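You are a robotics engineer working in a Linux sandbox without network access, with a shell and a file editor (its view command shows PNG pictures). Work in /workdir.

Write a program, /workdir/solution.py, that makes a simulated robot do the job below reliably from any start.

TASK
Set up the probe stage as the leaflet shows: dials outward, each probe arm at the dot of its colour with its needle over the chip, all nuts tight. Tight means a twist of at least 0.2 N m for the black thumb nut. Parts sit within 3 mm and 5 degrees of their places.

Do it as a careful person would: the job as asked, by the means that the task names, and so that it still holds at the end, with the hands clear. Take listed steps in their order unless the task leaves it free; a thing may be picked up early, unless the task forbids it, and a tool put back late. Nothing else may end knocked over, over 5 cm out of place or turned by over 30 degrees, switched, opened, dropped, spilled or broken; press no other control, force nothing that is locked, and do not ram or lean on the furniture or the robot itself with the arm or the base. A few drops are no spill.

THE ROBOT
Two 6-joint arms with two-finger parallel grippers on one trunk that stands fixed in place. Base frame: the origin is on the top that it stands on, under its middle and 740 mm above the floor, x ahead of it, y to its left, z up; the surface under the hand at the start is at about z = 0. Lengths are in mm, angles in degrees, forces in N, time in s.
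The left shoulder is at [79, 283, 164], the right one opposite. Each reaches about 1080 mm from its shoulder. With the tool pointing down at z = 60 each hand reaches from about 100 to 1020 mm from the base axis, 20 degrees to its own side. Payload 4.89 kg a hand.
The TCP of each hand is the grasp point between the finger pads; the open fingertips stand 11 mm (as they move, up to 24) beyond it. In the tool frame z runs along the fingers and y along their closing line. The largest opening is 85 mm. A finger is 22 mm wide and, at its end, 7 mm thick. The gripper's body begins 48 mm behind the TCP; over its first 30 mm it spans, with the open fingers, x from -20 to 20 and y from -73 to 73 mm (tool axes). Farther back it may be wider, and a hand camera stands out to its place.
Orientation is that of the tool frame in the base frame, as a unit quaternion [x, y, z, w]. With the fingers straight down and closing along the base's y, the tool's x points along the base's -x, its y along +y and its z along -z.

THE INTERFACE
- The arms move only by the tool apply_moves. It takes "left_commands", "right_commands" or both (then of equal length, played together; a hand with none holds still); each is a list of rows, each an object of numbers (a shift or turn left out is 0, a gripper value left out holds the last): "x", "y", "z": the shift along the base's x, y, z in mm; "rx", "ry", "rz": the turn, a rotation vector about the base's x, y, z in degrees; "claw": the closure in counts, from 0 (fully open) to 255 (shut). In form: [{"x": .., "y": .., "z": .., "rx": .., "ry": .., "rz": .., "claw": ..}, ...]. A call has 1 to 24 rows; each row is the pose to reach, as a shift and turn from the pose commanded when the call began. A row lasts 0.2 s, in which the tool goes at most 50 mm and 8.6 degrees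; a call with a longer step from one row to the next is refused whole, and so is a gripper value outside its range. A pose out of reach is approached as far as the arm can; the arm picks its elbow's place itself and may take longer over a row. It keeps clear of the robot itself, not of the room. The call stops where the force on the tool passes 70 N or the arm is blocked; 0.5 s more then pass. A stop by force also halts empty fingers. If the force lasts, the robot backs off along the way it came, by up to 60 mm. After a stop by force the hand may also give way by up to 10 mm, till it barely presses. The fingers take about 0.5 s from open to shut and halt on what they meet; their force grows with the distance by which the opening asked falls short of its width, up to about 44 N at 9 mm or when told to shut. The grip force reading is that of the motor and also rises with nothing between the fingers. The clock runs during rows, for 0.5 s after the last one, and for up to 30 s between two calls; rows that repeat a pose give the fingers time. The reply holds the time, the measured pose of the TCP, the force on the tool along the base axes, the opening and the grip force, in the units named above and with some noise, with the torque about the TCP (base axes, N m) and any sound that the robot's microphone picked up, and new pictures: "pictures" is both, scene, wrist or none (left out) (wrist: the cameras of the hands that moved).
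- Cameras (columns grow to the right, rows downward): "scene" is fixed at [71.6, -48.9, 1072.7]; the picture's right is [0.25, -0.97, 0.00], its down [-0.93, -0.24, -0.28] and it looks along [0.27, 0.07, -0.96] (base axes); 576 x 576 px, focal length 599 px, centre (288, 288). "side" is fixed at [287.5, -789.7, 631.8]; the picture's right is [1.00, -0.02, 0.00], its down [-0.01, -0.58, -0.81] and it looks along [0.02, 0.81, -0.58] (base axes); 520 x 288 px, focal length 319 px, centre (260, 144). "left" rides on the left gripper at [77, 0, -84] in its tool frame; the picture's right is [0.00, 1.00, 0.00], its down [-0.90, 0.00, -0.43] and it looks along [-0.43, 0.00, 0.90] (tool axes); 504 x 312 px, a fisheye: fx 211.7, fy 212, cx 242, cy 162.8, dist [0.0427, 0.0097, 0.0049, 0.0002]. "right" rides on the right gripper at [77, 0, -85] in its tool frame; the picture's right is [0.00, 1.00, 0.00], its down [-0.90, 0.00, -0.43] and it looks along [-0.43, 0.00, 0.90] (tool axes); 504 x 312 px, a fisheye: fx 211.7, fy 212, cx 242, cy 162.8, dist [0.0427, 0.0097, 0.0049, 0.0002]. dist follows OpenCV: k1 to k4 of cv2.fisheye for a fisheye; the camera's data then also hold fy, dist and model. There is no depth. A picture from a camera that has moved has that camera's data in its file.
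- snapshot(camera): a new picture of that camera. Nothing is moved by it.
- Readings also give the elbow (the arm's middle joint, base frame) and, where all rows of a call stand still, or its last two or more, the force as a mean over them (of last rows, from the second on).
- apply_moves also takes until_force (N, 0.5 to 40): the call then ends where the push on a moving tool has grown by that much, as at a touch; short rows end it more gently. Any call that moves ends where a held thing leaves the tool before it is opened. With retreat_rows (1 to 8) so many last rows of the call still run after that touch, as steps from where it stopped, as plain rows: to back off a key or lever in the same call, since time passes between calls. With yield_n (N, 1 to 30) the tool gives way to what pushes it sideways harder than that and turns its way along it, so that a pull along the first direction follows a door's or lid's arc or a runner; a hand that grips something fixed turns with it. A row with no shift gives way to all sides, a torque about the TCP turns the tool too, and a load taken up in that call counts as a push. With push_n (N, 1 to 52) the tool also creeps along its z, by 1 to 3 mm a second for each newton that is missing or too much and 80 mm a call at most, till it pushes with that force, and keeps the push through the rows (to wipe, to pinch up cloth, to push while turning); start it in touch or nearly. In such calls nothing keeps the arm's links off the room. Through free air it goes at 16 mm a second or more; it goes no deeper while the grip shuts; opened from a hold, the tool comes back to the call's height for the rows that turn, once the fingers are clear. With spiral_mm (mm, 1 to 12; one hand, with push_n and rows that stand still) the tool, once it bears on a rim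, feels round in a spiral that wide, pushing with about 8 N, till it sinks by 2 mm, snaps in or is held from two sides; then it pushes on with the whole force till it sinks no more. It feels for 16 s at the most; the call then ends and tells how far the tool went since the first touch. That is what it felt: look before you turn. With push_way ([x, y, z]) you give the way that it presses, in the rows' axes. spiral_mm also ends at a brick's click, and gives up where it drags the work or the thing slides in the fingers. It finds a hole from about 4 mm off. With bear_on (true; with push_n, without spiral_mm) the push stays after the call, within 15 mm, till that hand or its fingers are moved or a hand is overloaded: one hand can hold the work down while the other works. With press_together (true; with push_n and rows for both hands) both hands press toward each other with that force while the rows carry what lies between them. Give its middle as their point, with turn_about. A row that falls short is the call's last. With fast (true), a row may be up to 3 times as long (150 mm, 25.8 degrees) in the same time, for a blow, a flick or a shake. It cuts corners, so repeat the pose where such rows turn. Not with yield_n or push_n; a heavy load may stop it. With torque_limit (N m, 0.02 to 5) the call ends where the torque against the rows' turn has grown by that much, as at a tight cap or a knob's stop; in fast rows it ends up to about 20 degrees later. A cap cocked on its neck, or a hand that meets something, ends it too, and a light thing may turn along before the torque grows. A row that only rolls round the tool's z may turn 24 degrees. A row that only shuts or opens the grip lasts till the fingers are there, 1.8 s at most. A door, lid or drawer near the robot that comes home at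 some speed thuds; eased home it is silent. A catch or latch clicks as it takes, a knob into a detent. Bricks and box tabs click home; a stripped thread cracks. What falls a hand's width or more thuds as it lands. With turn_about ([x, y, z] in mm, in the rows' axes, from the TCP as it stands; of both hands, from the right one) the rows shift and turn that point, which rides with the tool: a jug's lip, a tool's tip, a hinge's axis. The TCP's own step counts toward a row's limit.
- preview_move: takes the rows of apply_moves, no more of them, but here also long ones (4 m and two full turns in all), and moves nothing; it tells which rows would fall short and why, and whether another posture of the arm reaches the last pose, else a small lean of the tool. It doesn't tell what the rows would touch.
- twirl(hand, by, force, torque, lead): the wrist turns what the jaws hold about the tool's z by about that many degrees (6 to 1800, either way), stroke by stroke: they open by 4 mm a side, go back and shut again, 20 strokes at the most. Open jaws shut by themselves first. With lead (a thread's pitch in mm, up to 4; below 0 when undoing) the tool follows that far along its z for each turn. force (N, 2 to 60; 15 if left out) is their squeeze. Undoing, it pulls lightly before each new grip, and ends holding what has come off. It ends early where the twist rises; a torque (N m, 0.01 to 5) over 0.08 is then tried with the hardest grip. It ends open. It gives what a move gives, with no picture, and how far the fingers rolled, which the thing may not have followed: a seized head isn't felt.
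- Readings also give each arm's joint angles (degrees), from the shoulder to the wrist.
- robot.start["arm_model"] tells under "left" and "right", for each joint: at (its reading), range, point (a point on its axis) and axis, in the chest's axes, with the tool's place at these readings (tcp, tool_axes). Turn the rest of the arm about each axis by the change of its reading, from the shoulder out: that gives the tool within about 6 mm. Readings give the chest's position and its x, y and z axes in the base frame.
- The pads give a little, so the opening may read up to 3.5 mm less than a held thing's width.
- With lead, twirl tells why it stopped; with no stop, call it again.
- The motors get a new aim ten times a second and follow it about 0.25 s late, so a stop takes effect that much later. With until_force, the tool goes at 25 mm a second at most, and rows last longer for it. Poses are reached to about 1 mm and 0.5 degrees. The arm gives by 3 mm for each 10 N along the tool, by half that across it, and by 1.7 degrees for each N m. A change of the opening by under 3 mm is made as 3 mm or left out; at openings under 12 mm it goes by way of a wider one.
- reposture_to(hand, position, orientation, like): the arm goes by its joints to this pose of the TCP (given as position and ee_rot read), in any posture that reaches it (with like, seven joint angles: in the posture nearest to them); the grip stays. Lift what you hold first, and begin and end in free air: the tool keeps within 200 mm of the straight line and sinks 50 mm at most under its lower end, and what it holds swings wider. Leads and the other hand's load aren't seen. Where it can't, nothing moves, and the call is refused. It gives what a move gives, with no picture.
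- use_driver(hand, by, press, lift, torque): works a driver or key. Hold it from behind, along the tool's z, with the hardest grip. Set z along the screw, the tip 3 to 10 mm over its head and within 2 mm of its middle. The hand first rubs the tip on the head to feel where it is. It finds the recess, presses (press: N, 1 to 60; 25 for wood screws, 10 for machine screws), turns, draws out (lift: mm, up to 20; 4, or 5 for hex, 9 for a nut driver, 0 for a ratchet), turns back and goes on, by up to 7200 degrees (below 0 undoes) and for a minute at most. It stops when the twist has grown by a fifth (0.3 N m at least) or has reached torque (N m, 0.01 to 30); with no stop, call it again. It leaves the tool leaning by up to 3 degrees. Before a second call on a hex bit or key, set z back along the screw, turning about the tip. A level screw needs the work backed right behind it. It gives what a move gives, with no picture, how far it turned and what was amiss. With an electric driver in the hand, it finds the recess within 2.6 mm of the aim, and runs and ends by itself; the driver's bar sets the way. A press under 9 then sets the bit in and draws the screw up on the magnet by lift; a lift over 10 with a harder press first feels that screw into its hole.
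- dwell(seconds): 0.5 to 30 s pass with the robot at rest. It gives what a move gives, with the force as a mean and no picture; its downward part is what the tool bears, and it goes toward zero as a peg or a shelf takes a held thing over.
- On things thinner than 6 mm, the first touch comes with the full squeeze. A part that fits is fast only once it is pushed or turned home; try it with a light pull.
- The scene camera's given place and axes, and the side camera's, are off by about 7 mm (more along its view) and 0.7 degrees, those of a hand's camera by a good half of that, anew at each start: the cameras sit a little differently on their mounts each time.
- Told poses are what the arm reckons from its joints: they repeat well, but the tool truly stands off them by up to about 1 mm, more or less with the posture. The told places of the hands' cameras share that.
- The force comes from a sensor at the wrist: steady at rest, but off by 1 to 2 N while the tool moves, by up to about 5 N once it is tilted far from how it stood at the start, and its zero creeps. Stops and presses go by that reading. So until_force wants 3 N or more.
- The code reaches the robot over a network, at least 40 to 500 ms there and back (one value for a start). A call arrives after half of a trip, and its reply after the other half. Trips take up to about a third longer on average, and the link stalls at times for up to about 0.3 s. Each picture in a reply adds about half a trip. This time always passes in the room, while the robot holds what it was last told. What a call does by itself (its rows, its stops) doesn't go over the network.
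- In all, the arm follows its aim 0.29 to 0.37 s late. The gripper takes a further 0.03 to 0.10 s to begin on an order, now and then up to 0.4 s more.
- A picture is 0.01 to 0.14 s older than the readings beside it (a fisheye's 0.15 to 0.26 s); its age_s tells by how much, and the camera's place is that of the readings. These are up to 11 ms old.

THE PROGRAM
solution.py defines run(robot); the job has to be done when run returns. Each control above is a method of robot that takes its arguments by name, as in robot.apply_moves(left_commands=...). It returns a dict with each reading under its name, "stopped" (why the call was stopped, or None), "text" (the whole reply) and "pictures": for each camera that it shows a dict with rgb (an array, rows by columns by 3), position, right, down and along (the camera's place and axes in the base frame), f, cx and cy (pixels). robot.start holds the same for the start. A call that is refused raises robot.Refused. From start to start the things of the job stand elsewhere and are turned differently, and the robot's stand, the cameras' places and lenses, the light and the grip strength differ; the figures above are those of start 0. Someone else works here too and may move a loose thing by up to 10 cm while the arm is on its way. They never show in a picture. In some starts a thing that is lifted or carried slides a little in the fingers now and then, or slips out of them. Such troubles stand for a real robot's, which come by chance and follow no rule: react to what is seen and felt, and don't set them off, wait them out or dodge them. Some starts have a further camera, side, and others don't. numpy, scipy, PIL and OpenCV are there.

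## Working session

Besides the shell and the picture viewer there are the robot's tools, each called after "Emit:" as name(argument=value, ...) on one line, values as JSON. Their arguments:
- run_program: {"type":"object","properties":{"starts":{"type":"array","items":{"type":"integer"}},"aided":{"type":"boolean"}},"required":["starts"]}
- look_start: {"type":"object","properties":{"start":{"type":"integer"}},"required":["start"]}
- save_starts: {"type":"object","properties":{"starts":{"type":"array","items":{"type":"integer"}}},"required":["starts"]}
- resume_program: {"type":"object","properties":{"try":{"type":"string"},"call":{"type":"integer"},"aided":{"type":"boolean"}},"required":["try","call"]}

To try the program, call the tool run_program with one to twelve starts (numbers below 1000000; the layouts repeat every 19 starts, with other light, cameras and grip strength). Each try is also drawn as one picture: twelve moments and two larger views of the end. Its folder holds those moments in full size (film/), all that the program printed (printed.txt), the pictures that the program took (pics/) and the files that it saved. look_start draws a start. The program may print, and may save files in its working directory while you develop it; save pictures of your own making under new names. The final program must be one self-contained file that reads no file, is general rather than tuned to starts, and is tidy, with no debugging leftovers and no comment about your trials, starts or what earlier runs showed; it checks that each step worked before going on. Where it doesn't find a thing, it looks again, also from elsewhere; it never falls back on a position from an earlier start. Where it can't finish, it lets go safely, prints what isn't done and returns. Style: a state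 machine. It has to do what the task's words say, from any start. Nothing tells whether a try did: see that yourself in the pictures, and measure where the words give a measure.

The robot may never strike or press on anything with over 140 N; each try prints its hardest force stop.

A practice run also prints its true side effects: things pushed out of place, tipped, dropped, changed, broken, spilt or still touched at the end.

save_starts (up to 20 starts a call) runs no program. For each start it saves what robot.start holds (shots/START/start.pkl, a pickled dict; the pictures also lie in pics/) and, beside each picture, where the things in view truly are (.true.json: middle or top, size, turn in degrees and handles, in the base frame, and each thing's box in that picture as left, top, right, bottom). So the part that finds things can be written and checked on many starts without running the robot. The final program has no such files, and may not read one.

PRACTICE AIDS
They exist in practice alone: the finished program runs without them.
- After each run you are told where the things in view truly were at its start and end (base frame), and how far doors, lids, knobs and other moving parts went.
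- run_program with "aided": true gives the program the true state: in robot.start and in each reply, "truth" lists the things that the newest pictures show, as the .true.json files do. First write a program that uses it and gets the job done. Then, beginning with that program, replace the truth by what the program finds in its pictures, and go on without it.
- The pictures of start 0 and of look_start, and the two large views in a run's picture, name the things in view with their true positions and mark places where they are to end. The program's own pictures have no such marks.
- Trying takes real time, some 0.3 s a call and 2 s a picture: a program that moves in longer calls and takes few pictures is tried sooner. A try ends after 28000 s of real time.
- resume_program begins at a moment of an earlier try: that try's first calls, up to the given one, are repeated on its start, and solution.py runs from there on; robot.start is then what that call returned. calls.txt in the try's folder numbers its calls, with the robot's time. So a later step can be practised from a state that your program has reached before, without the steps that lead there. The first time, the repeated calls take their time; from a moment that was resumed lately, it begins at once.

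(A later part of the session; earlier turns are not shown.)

```bash
cd /workdir; cat dev/src/60_job.py
```

```text
# --------------------------------------------------------------------------------------
# The job
# --------------------------------------------------------------------------------------

class Seat:
    """Where a part belongs, in the stage's frame; rise is how far above that it meets its pin, rim or stud."""

    def __init__(self, kind, name, T, rise, below=None):
        self.kind, self.name, self.pose, self.rise, self.below = kind, name, T, rise, below
        self.turns_freely = kind in (CHUCK, NUT)
        self.part, self.is_tight, self.is_done = None, False, False

    def poses(self, stage):
        return [stage @ self.pose @ pose(R=turn(Z, yaw)) for yaw in (range(0, 360, 30) if self.turns_freely else [0])]

    def misfit(self, stage, sighting):
        """How far a part is off sideways and in height, and by what angle."""
        T = inverse(stage @ self.pose) @ sighting.pose
        offset = apply(T, self.kind.centre) - self.kind.centre
        twist = angle(T[:3, 2], Z) if self.turns_freely else np.linalg.norm(turn_vector(T[:3, :3]))
        return math.hypot(*offset[:2]), offset[2], twist


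NUT_TRAVEL, NUT_PITCH, NUT_TORQUE = 7.5, 1.25, 0.3


def leaflet_steps(colours):
    """The seats, step by step as the leaflet lists them."""
    chuck = Seat(CHUCK, "the chuck", pose((0, 0, PLATE_TOP)), 8.0)
    carrier = Seat(CARRIER, "the chip carrier", pose((0, 0, PLATE_TOP + 12), turn(Z, -90)), 4.0, chuck)
    stations = []
    for direction, colour in zip(STATIONS, colours):
        stack = [None]
        for kind, height in ((POSITIONER, 0), (PROBE_ARMS[colour], 30), (NUT, 42 + NUT_TRAVEL)):
            stack.append(Seat(kind, f"the {kind.name} at the {COLOUR_NAMES[colour]} dot",
                              station_frame(direction, PLATE_TOP + height), STUD_TOP - PLATE_TOP - height, stack[-1]))
        stations.append(stack[1:])
    return [[chuck], [carrier], *zip(*stations)]


def creeping(T, distance, contacts):
    """Poses straight down from T, in short steps near the distances at which a touch is likely."""
    way, done = [], 0.0
    while done < distance:
        done = min(done + np.clip(min(abs(done + 1 - contact) for contact in contacts) - 1.5, 1, 4), distance)
        way.append(shifted(T, -done * Z))
    return way


class Hold:
    """A part between the fingers of an arm."""

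    SLIDES = [(x, 0, z, 0, pitch, 0) for x, z in ((0, 0), (4, 0), (-4, 0), (0, 4)) for pitch in (0, 9, -9, 20, -20)]

    def __init__(self, arm, kind, planned, slack):
        self.arm, self.kind, self.planned, self.slack = arm, kind, planned, slack
        self.grip, self.origin = planned, arm.pose

    @property
    def pose(self):
        return self.arm.pose @ inverse(self.grip.pose)

    @property
    def load(self):
        return apply(inverse(self.grip.pose), self.kind.feet)

    @property
    def is_firm(self):
        return -4.0 < self.arm.opening - self.grip.width < 2.5

    @property
    def has_slid(self):
        d = difference(self.planned.pose, self.grip.pose)
        return np.linalg.norm(d[:3]) > 4.5 or np.linalg.norm(d[3:5]) > 9

    def measure(self, bench):
        """Looks where the part sits in the fingers; returns the view."""
        if not self.is_firm:
            raise Setback(f"the {self.kind.name} has left the fingers")
        view, tool = self.arm.cell.view(self.arm), self.arm.pose
        search = bench.search(self.kind, [view])
        pivot = tool @ pose((0, 0, fingertip(self.grip.width) - 4))
        spreads = (2.0, 0.8, 0.6, 0.7, 3.0, 3.0 if self.kind is CARRIER else 0.7)
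        fits = [search.sharpen(nudged(pivot, slide) @ inverse(pivot) @ self.pose, spreads, (3, 2, 1.5, 1.5), tool[:3, :3])
                for slide in self.SLIDES]
        best = max(fits, key=lambda fit: fit.merit + 25 * (fit is fits[0]))
        if best.support < 0.3:
            raise Setback(f"the {self.kind.name} is not seen where the fingers should hold it")
        self.grip = Grip(inverse(best.pose) @ tool, self.grip.width, 0.0)
        return view

    def lower(self, distance, contacts, force):
        """Goes down until it touches something, by this distance at most."""
        self.arm.follow(creeping(self.arm.pose, distance, contacts), until_force=force)
        if not self.is_firm:
            raise Setback(f"the {self.kind.name} has left the fingers")

    def feel_for_hole(self):
        self.arm.cell.call("apply_moves", **self.arm.rows([self.arm.pose] * 2), push_n=9, spiral_mm=5, push_way=[0, 0, -1])

    def lift(self, distance):
        self.arm.move(steps(self.arm.pose, shifted(self.arm.pose, distance * Z), 10))


State = enum.Enum("State", "LOCATE CALIBRATE SURVEY CHOOSE SEARCH INSPECT GRASP CARRY SET_DOWN INSERT CHECK TIGHTEN "
                           "RECOVER REVIEW FINISH END")


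class Job:
    """The state machine: each state is the method of its name, and returns the next state."""

    MOST_SETBACKS, MOST_STATES = 7, 600

    def __init__(self, robot):
        self.robot, self.cell = robot, Cell(robot)
        self.bench, self.steps = self.cell.bench, []
        self.open_seats, self.seat, self.part = [], None, None
        self.hold, self.planner, self.moves, self.target = None, None, 1, None
        self.lost_at, self.in_the_way, self.last_view = None, False, None
        self.setbacks, self.troubles, self.banned = collections.Counter(), [], []
        self.vain_surveys, self.faults = 0, []

    def run(self):
        state = State.LOCATE
        for _ in range(self.MOST_STATES):
            if state in (State.FINISH, State.END):
                break
            state = self.advance(state)
        self.finish()

    def advance(self, state):
        try:
            return getattr(self, state.name.lower())()
        except (Setback, self.robot.Refused) as setback:
            print(f"{state.name.lower()}: {setback}")
            self.count_setback()
            return State.RECOVER if self.setbacks[None] < self.MOST_SETBACKS else State.FINISH

    def count_setback(self):
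        subject = self.seat or self.part
        self.setbacks[subject and subject.kind] += 1
        if self.part is not None:
            self.troubles.append(self.part.centre)

    def locate(self):
        """Finds the stage."""
        for arm in self.cell.arms.values():
            if arm.pose[2, 3] < 335:
                arm.move(steps(arm.pose, shifted(arm.pose, (340 - arm.pose[2, 3]) * Z)))
        for hand, place in (("left", (290, 60, 300)), ("right", (290, -110, 320)), ("left", (290, 200, 330)),
                            ("right", (320, 0, 380))):
            arm = self.cell.active = self.cell.arms[hand]
            try:
                arm.travel(tool_pose(place), opening=FULL_OPENING)
            except NoWay:
                continue
            self.bench.stage = find_stage(arm.picture())
            if self.bench.stage is not None:
                self.cell.update_room()
                return State.CALIBRATE
        raise Setback("the stage is not in sight")

    def calibrate(self):
        """Measures the stage and how each camera sits on its mount, and reads the dots."""
        stages, all_pictures = [], []
        for arm in sorted(self.cell.arms.values(), key=lambda arm: arm is not self.cell.active):
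            side, middle, pictures = SIDE[arm.hand], self.bench.stage[:3, 3], []
            facing = heading(middle - arm.linkage.base) + 15 * side
            for aside, yaw, height in ((0, -100, 135), (0, 0, 135), (0, 100, 135), (110, 60, 230), (0, 50, 170), (0, -50, 170)):
                if len(pictures) < 4:
                    try:
                        arm.travel(tool_pose(middle + [0, side * aside, height], facing + side * yaw), opening=FULL_OPENING)
                    except NoWay:
                        continue
                    pictures.append(arm.picture())
            arm.mount, stage, support = calibrate(pictures, self.bench.stage) if pictures else (arm.mount, None, 0)
            if len(pictures) < 3 or support < 0.5:
                raise Setback(f"the {arm.hand} camera's pictures do not agree on the stage")
            self.cell.active = arm
            stages.append(stage)
            all_pictures += pictures
        self.bench.stage = between(*stages, 0.5)
        self.steps = leaflet_steps(dot_colours(all_pictures, self.bench.stage))
        self.cell.update_room()
        return State.SURVEY

    def cover(self, spots, distance, views):
        """Adds views until each spot is seen from two sides."""
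        for spot in spots:
            for _ in range(2):
                showing = [view for view in views if view.picture.shows(spot[None], MAST + STAGE.core.at(self.bench.stage))[0]
                           and np.linalg.norm(view.eye - spot) < distance + 100 and angle(view.eye - spot, Z) < 48]
                view = self.cell.look_at(spot, distance, (20, 5, 35), showing) if len(showing) < 2 else None
                if view is None:
                    break
                views.append(view)
        return views

    def survey(self):
        """Looks all over the bench for the parts; farther and closer if that has been in vain."""
        y0, side = self.bench.stage[1, 3], SIDE[self.cell.active.hand]
        xs, ys = ((450, 320, 180, 40), (90, 230, 380)) if not self.vain_surveys else ((500, 380, 260, 130, 0, -100), (50, 190, 330, 480))
        spots = [np.array([x, y0 + way * y, 15.0]) for way in (side, -side) for row, y in enumerate(ys) for x in xs[::(-1) ** row]]
        spots = [spot + (PLATE.at(self.bench.stage).distance(spot)[0] < 10) * 50 * Z for spot in spots
                 if self.cell.furniture.distance(spot)[0] > 10
                 and all(np.linalg.norm((spot - arm.linkage.base)[:2]) > 110 for arm in self.cell.arms.values())]
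        views = self.cover(spots, 300 - 25 * self.vain_surveys, [])
        self.bench.loose = []
        self.bench.find_leaflet(views)
        reach = 520 + 120 * bool(self.vain_surveys)
        self.bench.take_stock(views, (420 - reach, reach + 20, y0 - reach, y0 + reach))
        self.cell.update_room()
        self.vain_surveys += 1
        return State.CHOOSE

    def choose(self):
        """Picks the next part within the first step of the leaflet that is not done."""
        self.seat, self.part, self.in_the_way = None, None, False
        for step in self.steps:
            self.open_seats = [seat for seat in step if not seat.is_done and (seat.below is None or seat.below.is_done)
                               and self.setbacks[seat.kind] < self.MOST_SETBACKS + 2 * Bench.STOCK[seat.kind]]
            self.seat = next((seat for seat in self.open_seats if seat.part), None)
            if self.seat:
                return State.CHECK
            parts = [part for part in self.bench.loose if any(seat.kind is part.kind for seat in self.open_seats)]
            if parts:
                self.part = min(parts, key=self.effort)
                return State.INSPECT
            if self.open_seats and self.vain_surveys < 3:
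                return State.SURVEY
        return State.REVIEW

    def effort(self, part):
        """Near parts come first; those that lie badly, under others or where something went wrong come last."""
        others = sum((other.solids for other in self.bench.loose if other is not part), Solids())
        covered = not others.clears(apply(shifted(part.pose, 8 * Z), part.kind.cloud), 1)
        return (np.linalg.norm(part.centre - self.cell.active.pose[:3, 3]) + 300 * (part.pose[2, 2] < 0.9) + 500 * covered
                + 400 * sum(np.linalg.norm(part.centre - place) < 40 for place in self.troubles))

    def search(self):
        """Looks round the place where a part was lost."""
        place, self.lost_at = np.r_[self.lost_at[:2], 0.0], None
        place[2] = self.bench.ground().under(place) + 12
        missing, views = sum(map(self.bench.missing, Bench.STOCK)), []
        for spots in ([place], circle(place, 100, 4)):
            self.cover(spots, 230, views)
            self.bench.take_stock(views, (place[0] - 190, place[0] + 190, place[1] - 190, place[1] + 190))
            if sum(map(self.bench.missing, Bench.STOCK)) < missing:
                break
        self.cell.update_room()
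        return State.CHOOSE

    def look_closely(self, part, views):
        """Adds close views until they leave no doubt about a part's pose; returns its sighting, or None."""
        found = None
        for count in range(len(views), 5):
            from_side = part.kind.needle is not None and count % 2
            view = (self.cell.look_at(part.centre, 170, (55, 45, 35) if from_side else (35, 20, 50), views,
                                      part.pose[:3, 0] if from_side else None)
                    or self.cell.look_at(part.centre, 240, (20, 5, 35), views))
            views += [view] if view else []
            if count > 0:
                found = self.bench.search(part.kind, views, part).around(part.centre, 14, [part.pose])
                if view is None or (found.lead > 30 if found else count > 1):
                    break
        return found

    def inspect(self):
        """Measures the chosen part, and sees whether its neighbours still lie as they did."""
        views = []
        found = self.look_closely(self.part, views)
        self.bench.forget(self.part)
        if found is None or any(found.overlaps(other) for other in self.bench.fitted):
            self.lost_at = self.part.centre
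            raise Setback(f"the {self.part.kind.name} is no longer there")
        self.part = found
        self.bench.loose = [other for other in self.bench.loose if not (other.kind is found.kind and other.overlaps(found))]
        self.bench.loose.append(found)
        self.bench.revise(views, found)
        self.cell.update_room()
        return State.GRASP

    def make_plan(self):
        seats = [T for seat in self.open_seats if seat.kind is self.part.kind and not self.in_the_way
                 for T in seat.poses(self.bench.stage)]
        self.planner = Planner(self.cell, self.part, seats, self.banned)
        return self.planner.shortest_plan(self.part.pose)

    def make_room(self):
        """Turns to the nearest part that may be what keeps the fingers from the chosen one."""
        cloud = apply(self.part.pose, self.part.kind.cloud)
        gaps = [(other.solids.distance(cloud).min(), other) for other in self.bench.loose if other is not self.part]
        gap, nearest = min(gaps, key=lambda item: item[0], default=(np.inf, None))
        if gap > 45 or self.in_the_way:
            self.banned = []
            raise Setback(f"there is no way to take the {self.part.kind.name}")
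        self.count_setback()
        self.part, self.in_the_way = nearest, True
        return State.INSPECT

    def grasp(self):
        """Takes the part and lifts it."""
        plan = self.make_plan()
        if plan is None:
            return self.make_room()
        (self.moves, arm, grip, slack), part = plan, self.part
        tool = part.pose @ grip.pose
        self.cell.active = arm
        try:
            arm.travel(backed(tool, HOVER), opening=grip.width + slack, then=[tool, shifted(tool, 60 * Z)])
        except NoWay:
            self.banned.append((arm, tool))
            raise
        spreads = (1.5, 1.5, 0.3, 0.3, 0.3, 0.1 if part.kind in (CHUCK, NUT) else 1.5)
        seen = self.bench.search(part.kind, [self.cell.view(arm)], part).sharpen(part.pose, spreads, (3, 2, 1.5, 1.5))
        if not seen.is_plausible or np.linalg.norm(seen.centre - part.centre) > 3.5:
            raise Setback(f"the {part.kind.name} is not where it was seen")
        tool = seen.pose @ grip.pose
        arm.move(steps(arm.pose, backed(tool, 25), 15))
        stopped = arm.follow(steps(arm.pose, tool, 3) + [tool], until_force=6)
        if stopped and np.linalg.norm(arm.pose[:3, 3] - tool[:3, 3]) > 2:
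            self.banned.append((arm, tool))
            raise Setback(f"the fingers touched something on their way to the {part.kind.name}")
        arm.set_opening(0)
        hold = Hold(arm, part.kind, grip, slack)
        if not hold.is_firm:
            self.banned.append((arm, tool))
            arm.set_opening(grip.width + slack)
            raise Setback(f"the fingers did not close on the {part.kind.name} as they should")
        self.hold = hold
        self.bench.forget(part)
        over_plate = PLATE.at(self.bench.stage).grown(15).distance(part.centre * [1, 1, 0])[0] < 0
        hold.lift(max(35.0, STUD_TOP + 12 - apply(part.pose, part.kind.feet)[:, 2].min()) if over_plate else 35.0)
        self.cell.update_room()
        return State.CARRY

    def carry(self):
        """Brings the part over its seat, or over a place from which it can be taken in a better way."""
        hold = self.hold
        hold.measure(self.bench)
        grip = hold.grip if hold.has_slid else hold.planned
        for is_seat, self.target, hold.slack in self.planner.destinations(hold.arm, grip, hold.pose, self.moves):
            self.seat = self.seat_at(self.target) if is_seat else None
            hover = shifted(self.target, (self.seat.rise + 12 if is_seat else 18) * Z)
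            try:
                hold.arm.travel(hover @ hold.grip.pose, hold.load, then=[self.target @ hold.grip.pose])
            except NoWay:
                continue
            return State.INSERT if is_seat else State.SET_DOWN
        self.banned.append((hold.arm, hold.origin))
        raise NoWay(f"the {hold.kind.name} cannot be brought to its place as it is held")

    def seat_at(self, T):
        return min((seat for seat in self.open_seats if seat.kind is self.hold.kind),
                   key=lambda seat: np.linalg.norm((self.bench.stage @ seat.pose - T)[:3, 3]))

    def let_go(self):
        """Opens the fingers and draws back; returns the part as it should lie now."""
        hold, self.hold = self.hold, None
        part = Sighting(hold.kind, hold.pose)
        self.bench.loose.append(part)
        hold.arm.set_opening(hold.grip.width + hold.slack)
        hold.arm.move(steps(hold.arm.pose, backed(hold.arm.pose, HOVER), 12) + [backed(hold.arm.pose, HOVER)])
        return part

    def set_down(self):
        """Puts the part down on the board."""
        hold = self.hold
        hold.measure(self.bench)
        hold.arm.move(steps(hold.arm.pose, shifted(self.target, 10 * Z) @ hold.grip.pose, 10))
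        hold.lower(14.0, [10.0], 4)
        self.part = self.let_go()
        self.cell.update_room()
        return State.CHOOSE if self.in_the_way else State.INSPECT

    def stage_as_seen(self, views):
        """The stage's pose by these views alone, which takes out most of the arm's own error."""
        others = sum((part.solids for part in self.bench.fitted), Solids())
        others += self.hold.kind.solids.at(self.hold.pose).grown(1) if self.hold else Solids()
        stage, support = fit_pose([view.picture for view in views], STAGE, self.bench.stage,
                                  (1, 1, 0.3, 0.03, 0.03, 0.15), (3, 2, 1.5, 1.5), others)
        return stage if support > 0.35 else self.bench.stage

    def line_up(self):
        """Brings the part just above its pin, rim or stud; returns the pose that it is to be lowered to."""
        hold = self.hold
        for _ in range(3):
            view = hold.measure(self.bench)
            target = self.stage_as_seen([view]) @ inverse(self.bench.stage) @ self.target
            tool = shifted(target, (self.seat.rise + 6) * Z) @ hold.grip.pose
            if angle(tool[:3, 2], -Z) > Planner.STEEPEST_AT_SEAT + 15 or not hold.arm.fits(tool):
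                raise Setback(f"the {hold.kind.name} has turned in the fingers")
            aside, twist = np.linalg.norm((tool - hold.arm.pose)[:2, 3]), difference(hold.arm.pose, tool)[3:]
            hold.arm.move(steps(hold.arm.pose, tool, 8, 4) + [tool])
            if aside < 2 and np.linalg.norm(twist) < 3:
                break
        return target

    def insert(self):
        """Lowers the part into its seat, and lets go once it has sunk home."""
        hold, seat = self.hold, self.seat

        def height():
            return (hold.pose - target)[2, 3]

        for _ in range(3):
            target = self.line_up()
            hold.lower(height() + 3, [height() - seat.rise, height()], 7)
            if height() > max(seat.rise - 3, 2):
                hold.feel_for_hole()
                hold.lower(height() + 3, [0, height()], 7)
            if height() < min(seat.rise / 2 + 0.3, 3):
                seat.part = self.let_go()
                self.last_view = self.cell.view(hold.arm)
                return State.CHECK
            hold.lift(seat.rise + 10 - height())
        raise Setback(f"{seat.name} does not go into its place")

    def check(self):
        """Sees whether the part sits as it should; if not, it counts as loose again."""
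        seat, bench = self.seat, self.bench
        views, self.last_view = [self.last_view] if self.last_view else [], None
        found = self.look_closely(seat.part, views)
        bench.forget(seat.part)
        aside, above, twist = seat.misfit(self.stage_as_seen(views), found) if found else (np.inf, 0, 0)
        if seat.kind is NUT:
            in_place = aside < 2.5 and -NUT_TRAVEL - 2.5 < above < 3.5 and twist < 10
        else:
            in_place = aside < 2.3 and abs(above) < 2.3 and twist < 4.5
        if not in_place:
            self.lost_at, seat.part = None if found else seat.part.centre, None
            bench.loose += [found] if found else []
            raise Setback(f"{seat.name} does not sit as it should")
        seat.part = Sighting(seat.kind, shifted(bench.stage @ seat.pose, above * Z * (seat.kind is NUT)))
        bench.fitted.append(seat.part)
        if seat.kind is NUT and not (seat.is_tight and above < 2.3 - NUT_TRAVEL):
            return State.TIGHTEN
        seat.is_done, self.vain_surveys, self.banned = True, 0, []
        self.cell.update_room()
        return State.CHOOSE

    def reach_nut(self):
        """Puts the open fingers of one hand round the nut on its stud; returns the arm."""
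        place = apply(self.seat.part.pose, (0, 0, 5 + fingertip(26)))
        options = []
        for arm, yaw in itertools.product(self.cell.arms.values(), range(0, 360, 30)):
            sweep = [tool_pose(place, yaw + roll) for roll in range(-120, 121, 60)]
            options.append((arm.cramp(sweep, margin=-180) + 10 * (arm is not self.cell.active) + arm.cramp(sweep[2:3], 20)
                            + 0.02 * abs(wrap(yaw - lean_and_yaw(arm.pose)[1])), arm, sweep))
        for cost, arm, sweep in sorted(options, key=lambda option: option[0])[:4]:
            try:
                arm.travel(backed(sweep[2], 30), opening=40, then=sweep[2:3], beside=sweep)
            except NoWay:
                continue
            self.cell.active = arm
            if arm.follow(steps(arm.pose, sweep[2], 4) + sweep[2:3], until_force=6):
                raise Setback("the fingers touched something on their way to the nut")
            return arm
        raise NoWay(f"no hand can get at {self.seat.name}")

    def tighten(self):
        """Screws the nut down until the wrist feels the twist that is asked for."""
        seat = self.seat
        was_stuck, seat.is_tight = seat.is_tight, False
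        arm = self.reach_nut()
        top = arm.pose[2, 3]
        if was_stuck:
            self.count_setback()
            self.cell.call("twirl", hand=arm.hand, by=-240, force=15, lead=-NUT_PITCH)
        for _ in range(3):
            stopped = self.cell.call("twirl", hand=arm.hand, by=1200, force=15, torque=NUT_TORQUE, lead=NUT_PITCH)
            if stopped or top - arm.pose[2, 3] > NUT_TRAVEL + 2:
                break
        seat.is_tight = bool(stopped) and "rose to the torque" in stopped
        seat.part.pose = shifted(seat.part.pose, (arm.pose[2, 3] - top) * Z)
        arm.set_opening(40)
        arm.move(steps(arm.pose, backed(arm.pose, HOVER), 12) + [backed(arm.pose, HOVER)])
        if not seat.is_tight:
            raise Setback(f"{seat.name} has not come tight")
        self.last_view = self.cell.view(arm)
        return State.CHECK

    def recover(self):
        """Gets the hand free and empty, so that the step can begin anew."""
        hold, arm, self.last_view = self.hold, self.cell.active, None
        if hold and hold.is_firm:
            self.put_back()
        elif hold:
            self.hold, self.lost_at = None, hold.pose[:3, 3]
            arm.set_opening(hold.grip.width + hold.slack)
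        if not self.cell.skyline.clears(apply(arm.pose, hand_points(0.0)[0]), 0):
            arm.follow(steps(arm.pose, backed(arm.pose, 40), 10), until_force=15)
        self.cell.update_room()
        if not self.steps:
            return State.LOCATE
        return State.CHOOSE if self.lost_at is None else State.SEARCH

    def put_back(self):
        """Sets the held part down on a free place, else where it came from, else where the hand is."""
        hold, failed = self.hold, self.hold.pose
        places = Planner(self.cell, Sighting(hold.kind, failed), [], []).destinations(hold.arm, hold.grip, failed, 1)
        for tool in [T @ hold.grip.pose for _, T, _ in places] + [hold.origin]:
            try:
                hold.arm.travel(shifted(tool, 25 * Z), hold.load, then=[tool])
                break
            except NoWay:
                continue
        hold.lower(hold.pose[2, 3] + 10, [25.0], 4)
        self.let_go()

    def review(self):
        """Takes a last look at every part on the stage."""
        return State.FINISH

    def finish(self):
        """Lets go of whatever is held, takes both hands clear and tells what is not done."""
        for action in [self.put_back] * bool(self.hold) + [arm.withdraw for arm in self.cell.arms.values()]:
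            try:
                action()
            except (Setback, self.robot.Refused) as setback:
                print(f"finish: {setback}")
        undone = [seat.name for step in self.steps for seat in step if not seat.is_done] if self.steps else ["everything"]
        print("Not done: " + ", ".join(undone) if undone else "The probe stage is set up and all nuts are tight.")


def run(robot):
    Job(robot).run()
```

```bash
cd /workdir; cat dev/src/00_head.py dev/src/10_geometry.py dev/src/20_body.py dev/src/30_model.py
```

```text
"""Sets up the probe stage: chuck, chip carrier, positioners, probe arms and thumb nuts."""

import collections
import enum
import functools
import heapq
import itertools
import math

import cv2
import numpy as np
from scipy import ndimage
from scipy.spatial.transform import Rotation

# --------------------------------------------------------------------------------------
# Geometry: poses are 4 x 4 matrices, lengths are in mm and angles in degrees
# --------------------------------------------------------------------------------------

X, Y, Z = np.eye(3)


def unit(v):
    v = np.asarray(v, float)
    return v / (np.linalg.norm(v, axis=-1, keepdims=True) + 1e-12)


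def turn(axis, degrees):
    """Rotation matrix about an axis."""
    return cv2.Rodrigues(unit(axis) * math.radians(degrees))[0]


def turn_by(vector):
    """Rotation matrix of a rotation vector."""
    return cv2.Rodrigues(np.radians(np.asarray(vector, float)))[0]


def turn_vector(R):
    return Rotation.from_matrix(R).as_rotvec(degrees=True)


def angle(a, b):
    return math.degrees(math.acos(np.clip(unit(a) @ unit(b), -1, 1)))


def wrap(degrees, period=360):
    return (degrees + period / 2) % period - period / 2


def heading(v):
    return math.degrees(math.atan2(v[1], v[0]))


def pose(position=(0, 0, 0), R=None):
    T = np.eye(4)
    T[:3, 3] = position
    if R is not None:
        T[:3, :3] = R
    return T


def inverse(T):
    return pose(-T[:3, :3].T @ T[:3, 3], T[:3, :3].T)


def apply(T, points):
    return np.asarray(points, float) @ T[:3, :3].T + T[:3, 3]


def shifted(T, shift):
    """The pose moved along the axes of the frame that it is given in."""
    return pose(T[:3, 3] + shift, T[:3, :3])


def nudged(T, step):
    """The pose moved by a shift and a rotation vector in its own axes."""
    return T @ pose(step[:3], turn_by(step[3:]))


def difference(A, B):
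    """The shift and rotation vector, in the axes of A, that lead from A to B."""
    D = inverse(A) @ B
    return np.r_[D[:3, 3], turn_vector(D[:3, :3])]


def between(A, B, share):
    vector = turn_vector(B[:3, :3] @ A[:3, :3].T)
    return pose(A[:3, 3] + share * (B[:3, 3] - A[:3, 3]), turn_by(share * vector) @ A[:3, :3])


def frame_along(z, y_hint=Y):
    """Axes with the given z, and with y as near to the hint as can be."""
    z = unit(z)
    x = np.cross(y_hint, z)
    x = unit(x if np.linalg.norm(x) > 1e-6 else np.cross(z, [0.6, 0.0, 0.8]))
    return np.column_stack([x, np.cross(z, x), z])


class Solids:
    """A set of boxes and cylinders; a cylinder stands along the z axis of its frame."""

    def __init__(self, frames=(), halves=(), rounds=()):
        self.frames = np.array(frames, float).reshape(-1, 4, 4)
        self.halves = np.array(halves, float).reshape(-1, 3)
        self.rounds = np.array(rounds, bool)

    def __add__(self, other):
        return Solids(np.concatenate([self.frames, other.frames]),
                      np.concatenate([self.halves, other.halves]),
                      np.concatenate([self.rounds, other.rounds]))

    def at(self, T):
        return Solids(T @ self.frames, self.halves, self.rounds)

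    def grown(self, margin):
        return Solids(self.frames, self.halves + margin, self.rounds)

    def only(self, keep):
        return Solids(self.frames[keep], self.halves[keep], self.rounds[keep])

    def near(self, point, radius):
        return self.only(self.distances(np.array([point], float))[:, 0] < radius)

    def clears(self, points, clearance):
        """Tells whether all points keep this distance from the solids."""
        centres = self.frames[:, :3, 3]
        spans = np.einsum("nij,nj->ni", np.abs(self.frames[:, :3, :3]), self.halves) + clearance
        close = np.all((points.min(axis=0) < centres + spans) & (points.max(axis=0) > centres - spans), axis=1)
        within = np.ones((close.sum(), len(points)), bool)
        for i in range(3):
            within &= np.abs(points[:, i] - centres[close, i, None]) < spans[close, i, None]
        close[close] = within.any(axis=1)
        return not close.any() or bool(self.only(close).distance(points[within.any(axis=0)]).min() > clearance)

    def local(self, points):
        return (points[None] - self.frames[:, None, :3, 3]) @ self.frames[:, :3, :3]

    def distances(self, points):
        local = self.local(points)
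        q = np.abs(local) - self.halves[:, None]
        r = self.rounds
        q[r, :, 0] = np.hypot(local[r, :, 0], local[r, :, 1]) - self.halves[r, :1]
        q[r, :, 1] = -1e3
        return np.linalg.norm(np.maximum(q, 0), axis=2) + np.minimum(q.max(axis=2), 0)

    def distance(self, points):
        """Signed distance of each point from the nearest solid."""
        points = np.asarray(points, float).reshape(-1, 3)
        return self.distances(points).min(axis=0, initial=1e3)

    def depths(self, eye, rays):
        """How far each ray runs from the eye before it meets a solid."""
        start, way = self.local(eye[None]), rays @ self.frames[:, :3, :3] + 1e-9
        near, far = (-self.halves[:, None] - start) / way, (self.halves[:, None] - start) / way
        enter, leave = np.minimum(near, far), np.maximum(near, far)
        r = self.rounds
        a = (way[r, :, :2] ** 2).sum(axis=2)
        b = (way[r, :, :2] * start[r, :, :2]).sum(axis=2)
        c = (start[r, :, :2] ** 2).sum(axis=2) - self.halves[r, :1] ** 2
        root = np.sqrt(np.maximum(b * b - a * c, 0))
        enter[r, :, :2], leave[r, :, :2] = ((-b - root) / a)[..., None], ((-b + root) / a)[..., None]
        enter = np.maximum(enter.max(axis=2), 0)
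        return np.where(enter < leave.min(axis=2), enter, np.inf).min(axis=0, initial=np.inf)

    def hide(self, points, eye):
        """Tells for each point whether a solid stands between it and the eye."""
        return self.depths(eye, unit(points - eye)) < np.linalg.norm(points - eye, axis=1)

    def surface(self, spacing):
        """Points all over the surfaces, edges included."""
        clouds = []
        for T, half, is_round in zip(self.frames, self.halves, self.rounds):
            ticks = [np.linspace(-1, 1, int(2 * h / spacing) + 2) for h in half]
            grid = np.stack(np.meshgrid(*ticks), axis=-1).reshape(-1, 3)
            grid = grid[np.abs(grid).max(axis=1) == 1]
            if is_round:
                grid[:, :2] = unit(grid[:, :2]) * np.abs(grid[:, :2]).max(axis=1, keepdims=True)
            clouds.append(apply(T, grid * half))
        return np.concatenate(clouds)

    def facets(self, area):
        """Points that each stand for so much of the surfaces, and their normals."""
        points, normals = [], []
        for T, half, is_round in zip(self.frames, self.halves, self.rounds):
            for axis, side in itertools.product(range(3), (1, -1)):
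                size = 4 * half.prod() / half[axis] * (np.pi / 4 if is_round else 1)
                p = np.insert(2 * spread(int(size / area + 0.5), 2) - 1, axis, side, axis=1)
                n = np.tile(side * np.eye(3)[axis], (len(p), 1))
                if is_round:
                    p[:, :2] = unit(p[:, :2]) * np.abs(p[:, :2]).max(axis=1, keepdims=True)
                    n = n if axis == 2 else p * [1, 1, 0]
                points.append(apply(T, p * half))
                normals.append(n @ T[:3, :3].T)
        return np.concatenate(points), np.concatenate(normals)


def spread(count, dimensions):
    """Evenly spread points in the unit cube."""
    return (0.5 + np.arange(count)[:, None] * [0.8191725, 0.6710436, 0.5497005][:dimensions]) % 1


def sphere_depths(spheres, eye, rays):
    """How far each ray runs from the eye before it meets one of the spheres (x, y, z, radius)."""
    centres = spheres[:, :3] - eye
    along = rays @ centres.T
    chord = along ** 2 - (centres ** 2).sum(axis=1) + spheres[:, 3] ** 2
    return np.where((chord > 0) & (along > 0), along - np.sqrt(np.abs(chord)), np.inf).min(axis=1)


def box(low, high):
    low, high = np.array(low, float), np.array(high, float)
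    return Solids([pose((low + high) / 2)], [np.abs(high - low) / 2], [False])


def cylinder(a, b, radius):
    a, b = np.array(a, float), np.array(b, float)
    return Solids([pose((a + b) / 2, frame_along(b - a))],
                  [[radius, radius, np.linalg.norm(b - a) / 2]], [True])


def bar(a, b, width, thickness):
    """A box from a to b whose width lies along x."""
    a, b = np.array(a, float), np.array(b, float)
    return Solids([pose((a + b) / 2, frame_along(b - a, X))],
                  [[thickness / 2, width / 2, np.linalg.norm(b - a) / 2]], [False])


# --------------------------------------------------------------------------------------
# The robot's own body
# --------------------------------------------------------------------------------------

HANDS = ("left", "right")
OTHER = {"left": "right", "right": "left"}
SIDE = {"left": 1.0, "right": -1.0}
FULL_OPENING = 85.2
LENS = np.array([77.0, 0.0, -84.5])
FINGERS_DOWN = np.diag([-1.0, 1.0, -1.0])

MAST = (cylinder((-3, 0, 0), (-3, 0, 50), 50) + cylinder((-3, 0, 50), (-3, 0, 82), 36)
        + box((-122, -29, 78), (73, 29, 97)) + cylinder((0, 0, 95), (-210, 0, 1000), 22))


def tool_pose(position, yaw=0.0, pitch=0.0):
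    """Fingers down; at yaw 0 the camera looks ahead, and a positive pitch raises its gaze."""
    return pose(position, turn(Z, yaw) @ turn(Y, -pitch) @ FINGERS_DOWN)


def finger_link(opening):
    """The inner link of a finger as (y, z) in the tool frame."""
    y = (opening - FULL_OPENING) / 2 + 37.0
    return y, math.sqrt(57.5 ** 2 - y ** 2)


def fingertip(opening):
    """How far the fingertips stand beyond the TCP."""
    return finger_link(opening)[1] - 33.3


def pads(opening):
    tip, inner = fingertip(opening), opening / 2
    return (box((-11, inner, tip - 37.5), (11, inner + 7.5, tip))
            + box((-11, -inner, tip - 37.5), (11, -inner - 7.5, tip)))


def linkage(opening):
    """All of the gripper but its pads and camera, in the tool frame."""
    y, z = finger_link(opening)
    swing = math.atan2(37, 44) - math.atan2(y, z)
    crank = (30.6 + 31.7 * math.cos(swing - 0.12), -83.5 + 31.7 * math.sin(swing - 0.12))
    solids = cylinder((0, 0, -142), (0, 0, -86), 38) + box((-29, -40, -90), (29, 40, -66))
    for s in (1, -1):
        inner, outer = (0, s * (13.2 + y), z - 77.5), (0, s * (31.2 + y), z - 84.0)
        solids += bar((0, s * 13.2, -77.5), inner, 39, 12)
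        solids += bar((0, s * crank[0], crank[1]), outer, 27, 12)
        solids += bar(outer, (0, s * (opening / 2 + 5), z - 56), 16, 7)
        for joint, half in ((inner, 19.5), (outer, 13.5), ((0, s * crank[0], crank[1]), 13.5)):
            solids += cylinder(joint - half * X, joint + half * X, 6.5)
    return solids


CAMERA_CASE = box((56, -23, -122), (104, 23, -76)) + box((30, -10, -140), (80, 10, -105))


@functools.lru_cache(maxsize=None)
def hand_points(opening):
    """Points on the pads, and on the rest of the hand, in the tool frame."""
    return pads(opening).surface(3.0), (linkage(opening) + CAMERA_CASE).surface(9.0)


class Linkage:
    """Kinematics of one arm with its elbow up, from the arm model that the robot tells."""

    def __init__(self, hand, model, chest):
        points, tcp = np.array(model["point"], float), np.array(model["tcp"], float)
        across = unit(model["axis"][1])
        self.side = SIDE[hand]
        self.base = points[0] + chest
        self.offsets = (points[[1, 3, 5]] - points[0]) @ across
        self.upper = np.linalg.norm(np.cross(points[3] - points[1], across))
        self.lower = np.linalg.norm(points[4] - points[3])
        self.wrist = abs((points[6] - points[5]) @ unit(model["axis"][5]))
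        self.hand = np.linalg.norm(np.cross(tcp - points[5], unit(model["axis"][5])))
        self.ranges = np.array(model["range"], float)[[0, 1, 3, 4, 5, 6]]

    def solve(self, T):
        """Joint angles and the chain of joint centres for a tool pose, or None."""
        tool = T[:3, 2]
        centre = T[:3, 3] - self.hand * tool
        reach = math.hypot(*(centre - self.base)[:2])
        if reach < abs(self.offsets[2]) + 5:
            return None
        facing = heading(centre - self.base) - math.degrees(math.asin(self.offsets[2] / reach))
        ahead, across = turn(Z, facing)[:, :2].T
        axis = unit(np.cross(tool, across))
        forearm_end = centre - self.wrist * axis + (self.offsets[1] - self.offsets[2]) * across
        out, up = (forearm_end - self.base) @ ahead, (forearm_end - self.base)[2]
        bend = (out ** 2 + up ** 2 - self.upper ** 2 - self.lower ** 2) / (2 * self.upper * self.lower)
        if abs(bend) > 1:
            return None
        bend = math.acos(bend)
        lean = math.atan2(out, up) - math.atan2(self.lower * math.sin(bend),
                                                self.upper + self.lower * math.cos(bend))
        elbow = self.base + self.upper * (math.sin(lean) * ahead + math.cos(lean) * Z)
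        joints = np.array([
            -self.side * wrap(facing), math.degrees(lean), math.degrees(bend),
            math.degrees(lean + bend + math.atan2(axis[2], axis @ ahead)),
            angle(tool, -self.side * across),
            self.side * math.degrees(math.atan2(T[:3, 1] @ -axis, T[:3, 0] @ -axis))])
        inward = np.sign(self.offsets[0]) * across
        shoulder, wrist_top = self.base + self.offsets[0] * across, centre - self.wrist * axis
        links = [(self.base - 164 * Z, self.base - 150 * Z, 77), (self.base - 150 * Z, self.base + 12 * Z, 63),
                 (self.base, shoulder + 15 * inward, 63), (shoulder, elbow + self.offsets[0] * across, 54),
                 (elbow + self.offsets[0] * across + 15 * inward, elbow, 62),
                 (elbow + self.offsets[1] * across, forearm_end, 44),
                 (forearm_end - 15 * inward, wrist_top, 44), (wrist_top - 15 * axis, centre, 44),
                 (centre - 18 * tool, centre + 95 * tool, 42)]
        return joints, links

    def within_range(self, joints, margin=3.0):
        return bool(np.all(joints > self.ranges[:, 0] + margin) and np.all(joints < self.ranges[:, 1] - margin))


# --------------------------------------------------------------------------------------
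# Shape models: solids with their colours, and edges
# --------------------------------------------------------------------------------------

RED, BLUE, YELLOW, GREEN, BLACK, PALE = range(6)
COLOUR_NAMES = {RED: "red", BLUE: "blue", YELLOW: "yellow", GREEN: "green"}


def line(a, b, darker=(0, 0, 0), piece=4.0):
    """Edge pieces as rows of point, half tangent, the way to the darker side if known, and weight."""
    a, b = np.array(a, float), np.array(b, float)
    n = max(1, round(np.linalg.norm(b - a) / piece))
    points = a + (np.arange(n)[:, None] + 0.5) / n * (b - a)
    return np.hstack([points, np.tile((b - a) / (2 * n), (n, 1)), np.tile(darker, (n, 1)), np.ones((n, 1))])


def loop(corners, dark=0, piece=4.0):
    """A polygon's edges; dark is 1 where it is darker inside and -1 where it is brighter."""
    corners = np.array(corners, float)
    return np.vstack([line(a, b, dark * unit(corners.mean(axis=0) - (a + b) / 2), piece)
                      for a, b in zip(corners, np.roll(corners, -1, axis=0))])


def rectangle(x0, x1, y0, y1, z):
    return [(x0, y0, z), (x1, y0, z), (x1, y1, z), (x0, y1, z)]


def circle(centre, radius, count, axis=Z):
    turns = np.arange(count) * 2 * np.pi / count
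    return centre + radius * np.column_stack([np.cos(turns), np.sin(turns)]) @ frame_along(axis)[:, :2].T


def ring(centre, radius, dark=0, axis=Z, weight=1.0):
    count = int(np.clip(radius * 1.6, 12, 40))
    out = circle(np.zeros(3), 1.0, count, axis)
    return np.hstack([centre + radius * out, np.cross(axis, out) * np.pi * radius / count, -dark * out,
                      np.full((count, 1), weight)])


def moved_edges(edges, T):
    return np.hstack([apply(T, edges[:, :3]), edges[:, 3:6] @ T[:3, :3].T, edges[:, 6:9] @ T[:3, :3].T,
                      edges[:, 9:]])


class Model:
    """A rigid thing: its solids, its sharp edges and its round sides (a, b, radius, dark)."""

    def __init__(self, solids, edges, barrels=()):
        self.solids, self.edges, self.barrels = solids, np.vstack(edges), barrels
        self.core = solids.grown(-0.12)

    def outline(self, eye):
        """The edge pieces that an eye in the model's frame sees."""
        edges = [self.edges]
        for a, b, radius, dark in self.barrels:
            a, b = np.array(a, float), np.array(b, float)
            side = unit(np.cross(b - a, eye - a))
            edges += [line(a + s * radius * side, b + s * radius * side, -dark * s * side) for s in (1, -1)]
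        edges = np.vstack(edges)
        return np.split(edges[~self.core.hide(edges[:, :3], eye)], (3, 6, 9), axis=1)


class Kind(Model):
    """A kind of loose part.

    pieces: its solids, each with a colour and the weight of that colour as evidence
    ups: its axes that may point up at rest, the upright one first
    twins: turns about its centre after which it looks much the same
    patch: its colours, height and half width as seen from above
    flanks: where to grip it, as the pose of a zone with the closing line along y, and its half sizes
    """

    SIGHTS = unit(np.column_stack([np.cos(np.arange(160) * 2.39996), np.sin(np.arange(160) * 2.39996),
                                   np.tan(np.arcsin(np.linspace(-0.994, 0.994, 160)))]))
    SAMPLES = 72

    def __init__(self, name, pieces, edges, barrels, *, centre, ups, twins, patch, flanks, is_round=False, needle=None):
        super().__init__(sum((solids for solids, _, _ in pieces), Solids()), edges, barrels)
        self.name, self.pieces, self.patch, self.flanks = name, pieces, patch, flanks
        self.is_round, self.needle = is_round, needle
        self.centre, self.ups = np.array(centre, float), np.array(ups, float)
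        self.twins = [pose(self.centre - R @ self.centre, R) for R in twins]
        self.cloud = self.solids.surface(4.0)
        corners = self.solids.surface(9.0)
        self.feet = corners[self.solids.distance(corners + 0.5 * unit(corners - self.centre)) > 0]

    def skin(self):
        """For each line of sight: evenly weighted points, their normals and colours, and the whole weight."""
        points, normals, colours = [], [], []
        for solids, colour, weight in self.pieces:
            p, n = solids.facets(4.0 / weight)
            bare = self.solids.distance(p + 0.05 * n) > 0
            points += list(p[bare])
            normals += list(n[bare])
            colours += [colour] * bare.sum()
        points, normals, picks, weights = np.array(points), np.array(normals), [], []
        for sight in self.SIGHTS:
            seen = ~self.solids.hide(points + 0.1 * normals, self.centre + 300 * sight)
            shares = np.cumsum(np.maximum(normals @ sight, 0) * seen)
            picks.append(np.searchsorted(shares, (np.arange(self.SAMPLES) + 0.5) / self.SAMPLES * shares[-1]))
            weights.append(shares[-1])
        return ((points - self.centre).astype(np.float32)[picks], normals.astype(np.float32)[picks],
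                np.array(colours)[picks], np.array(weights) / max(weights))
```

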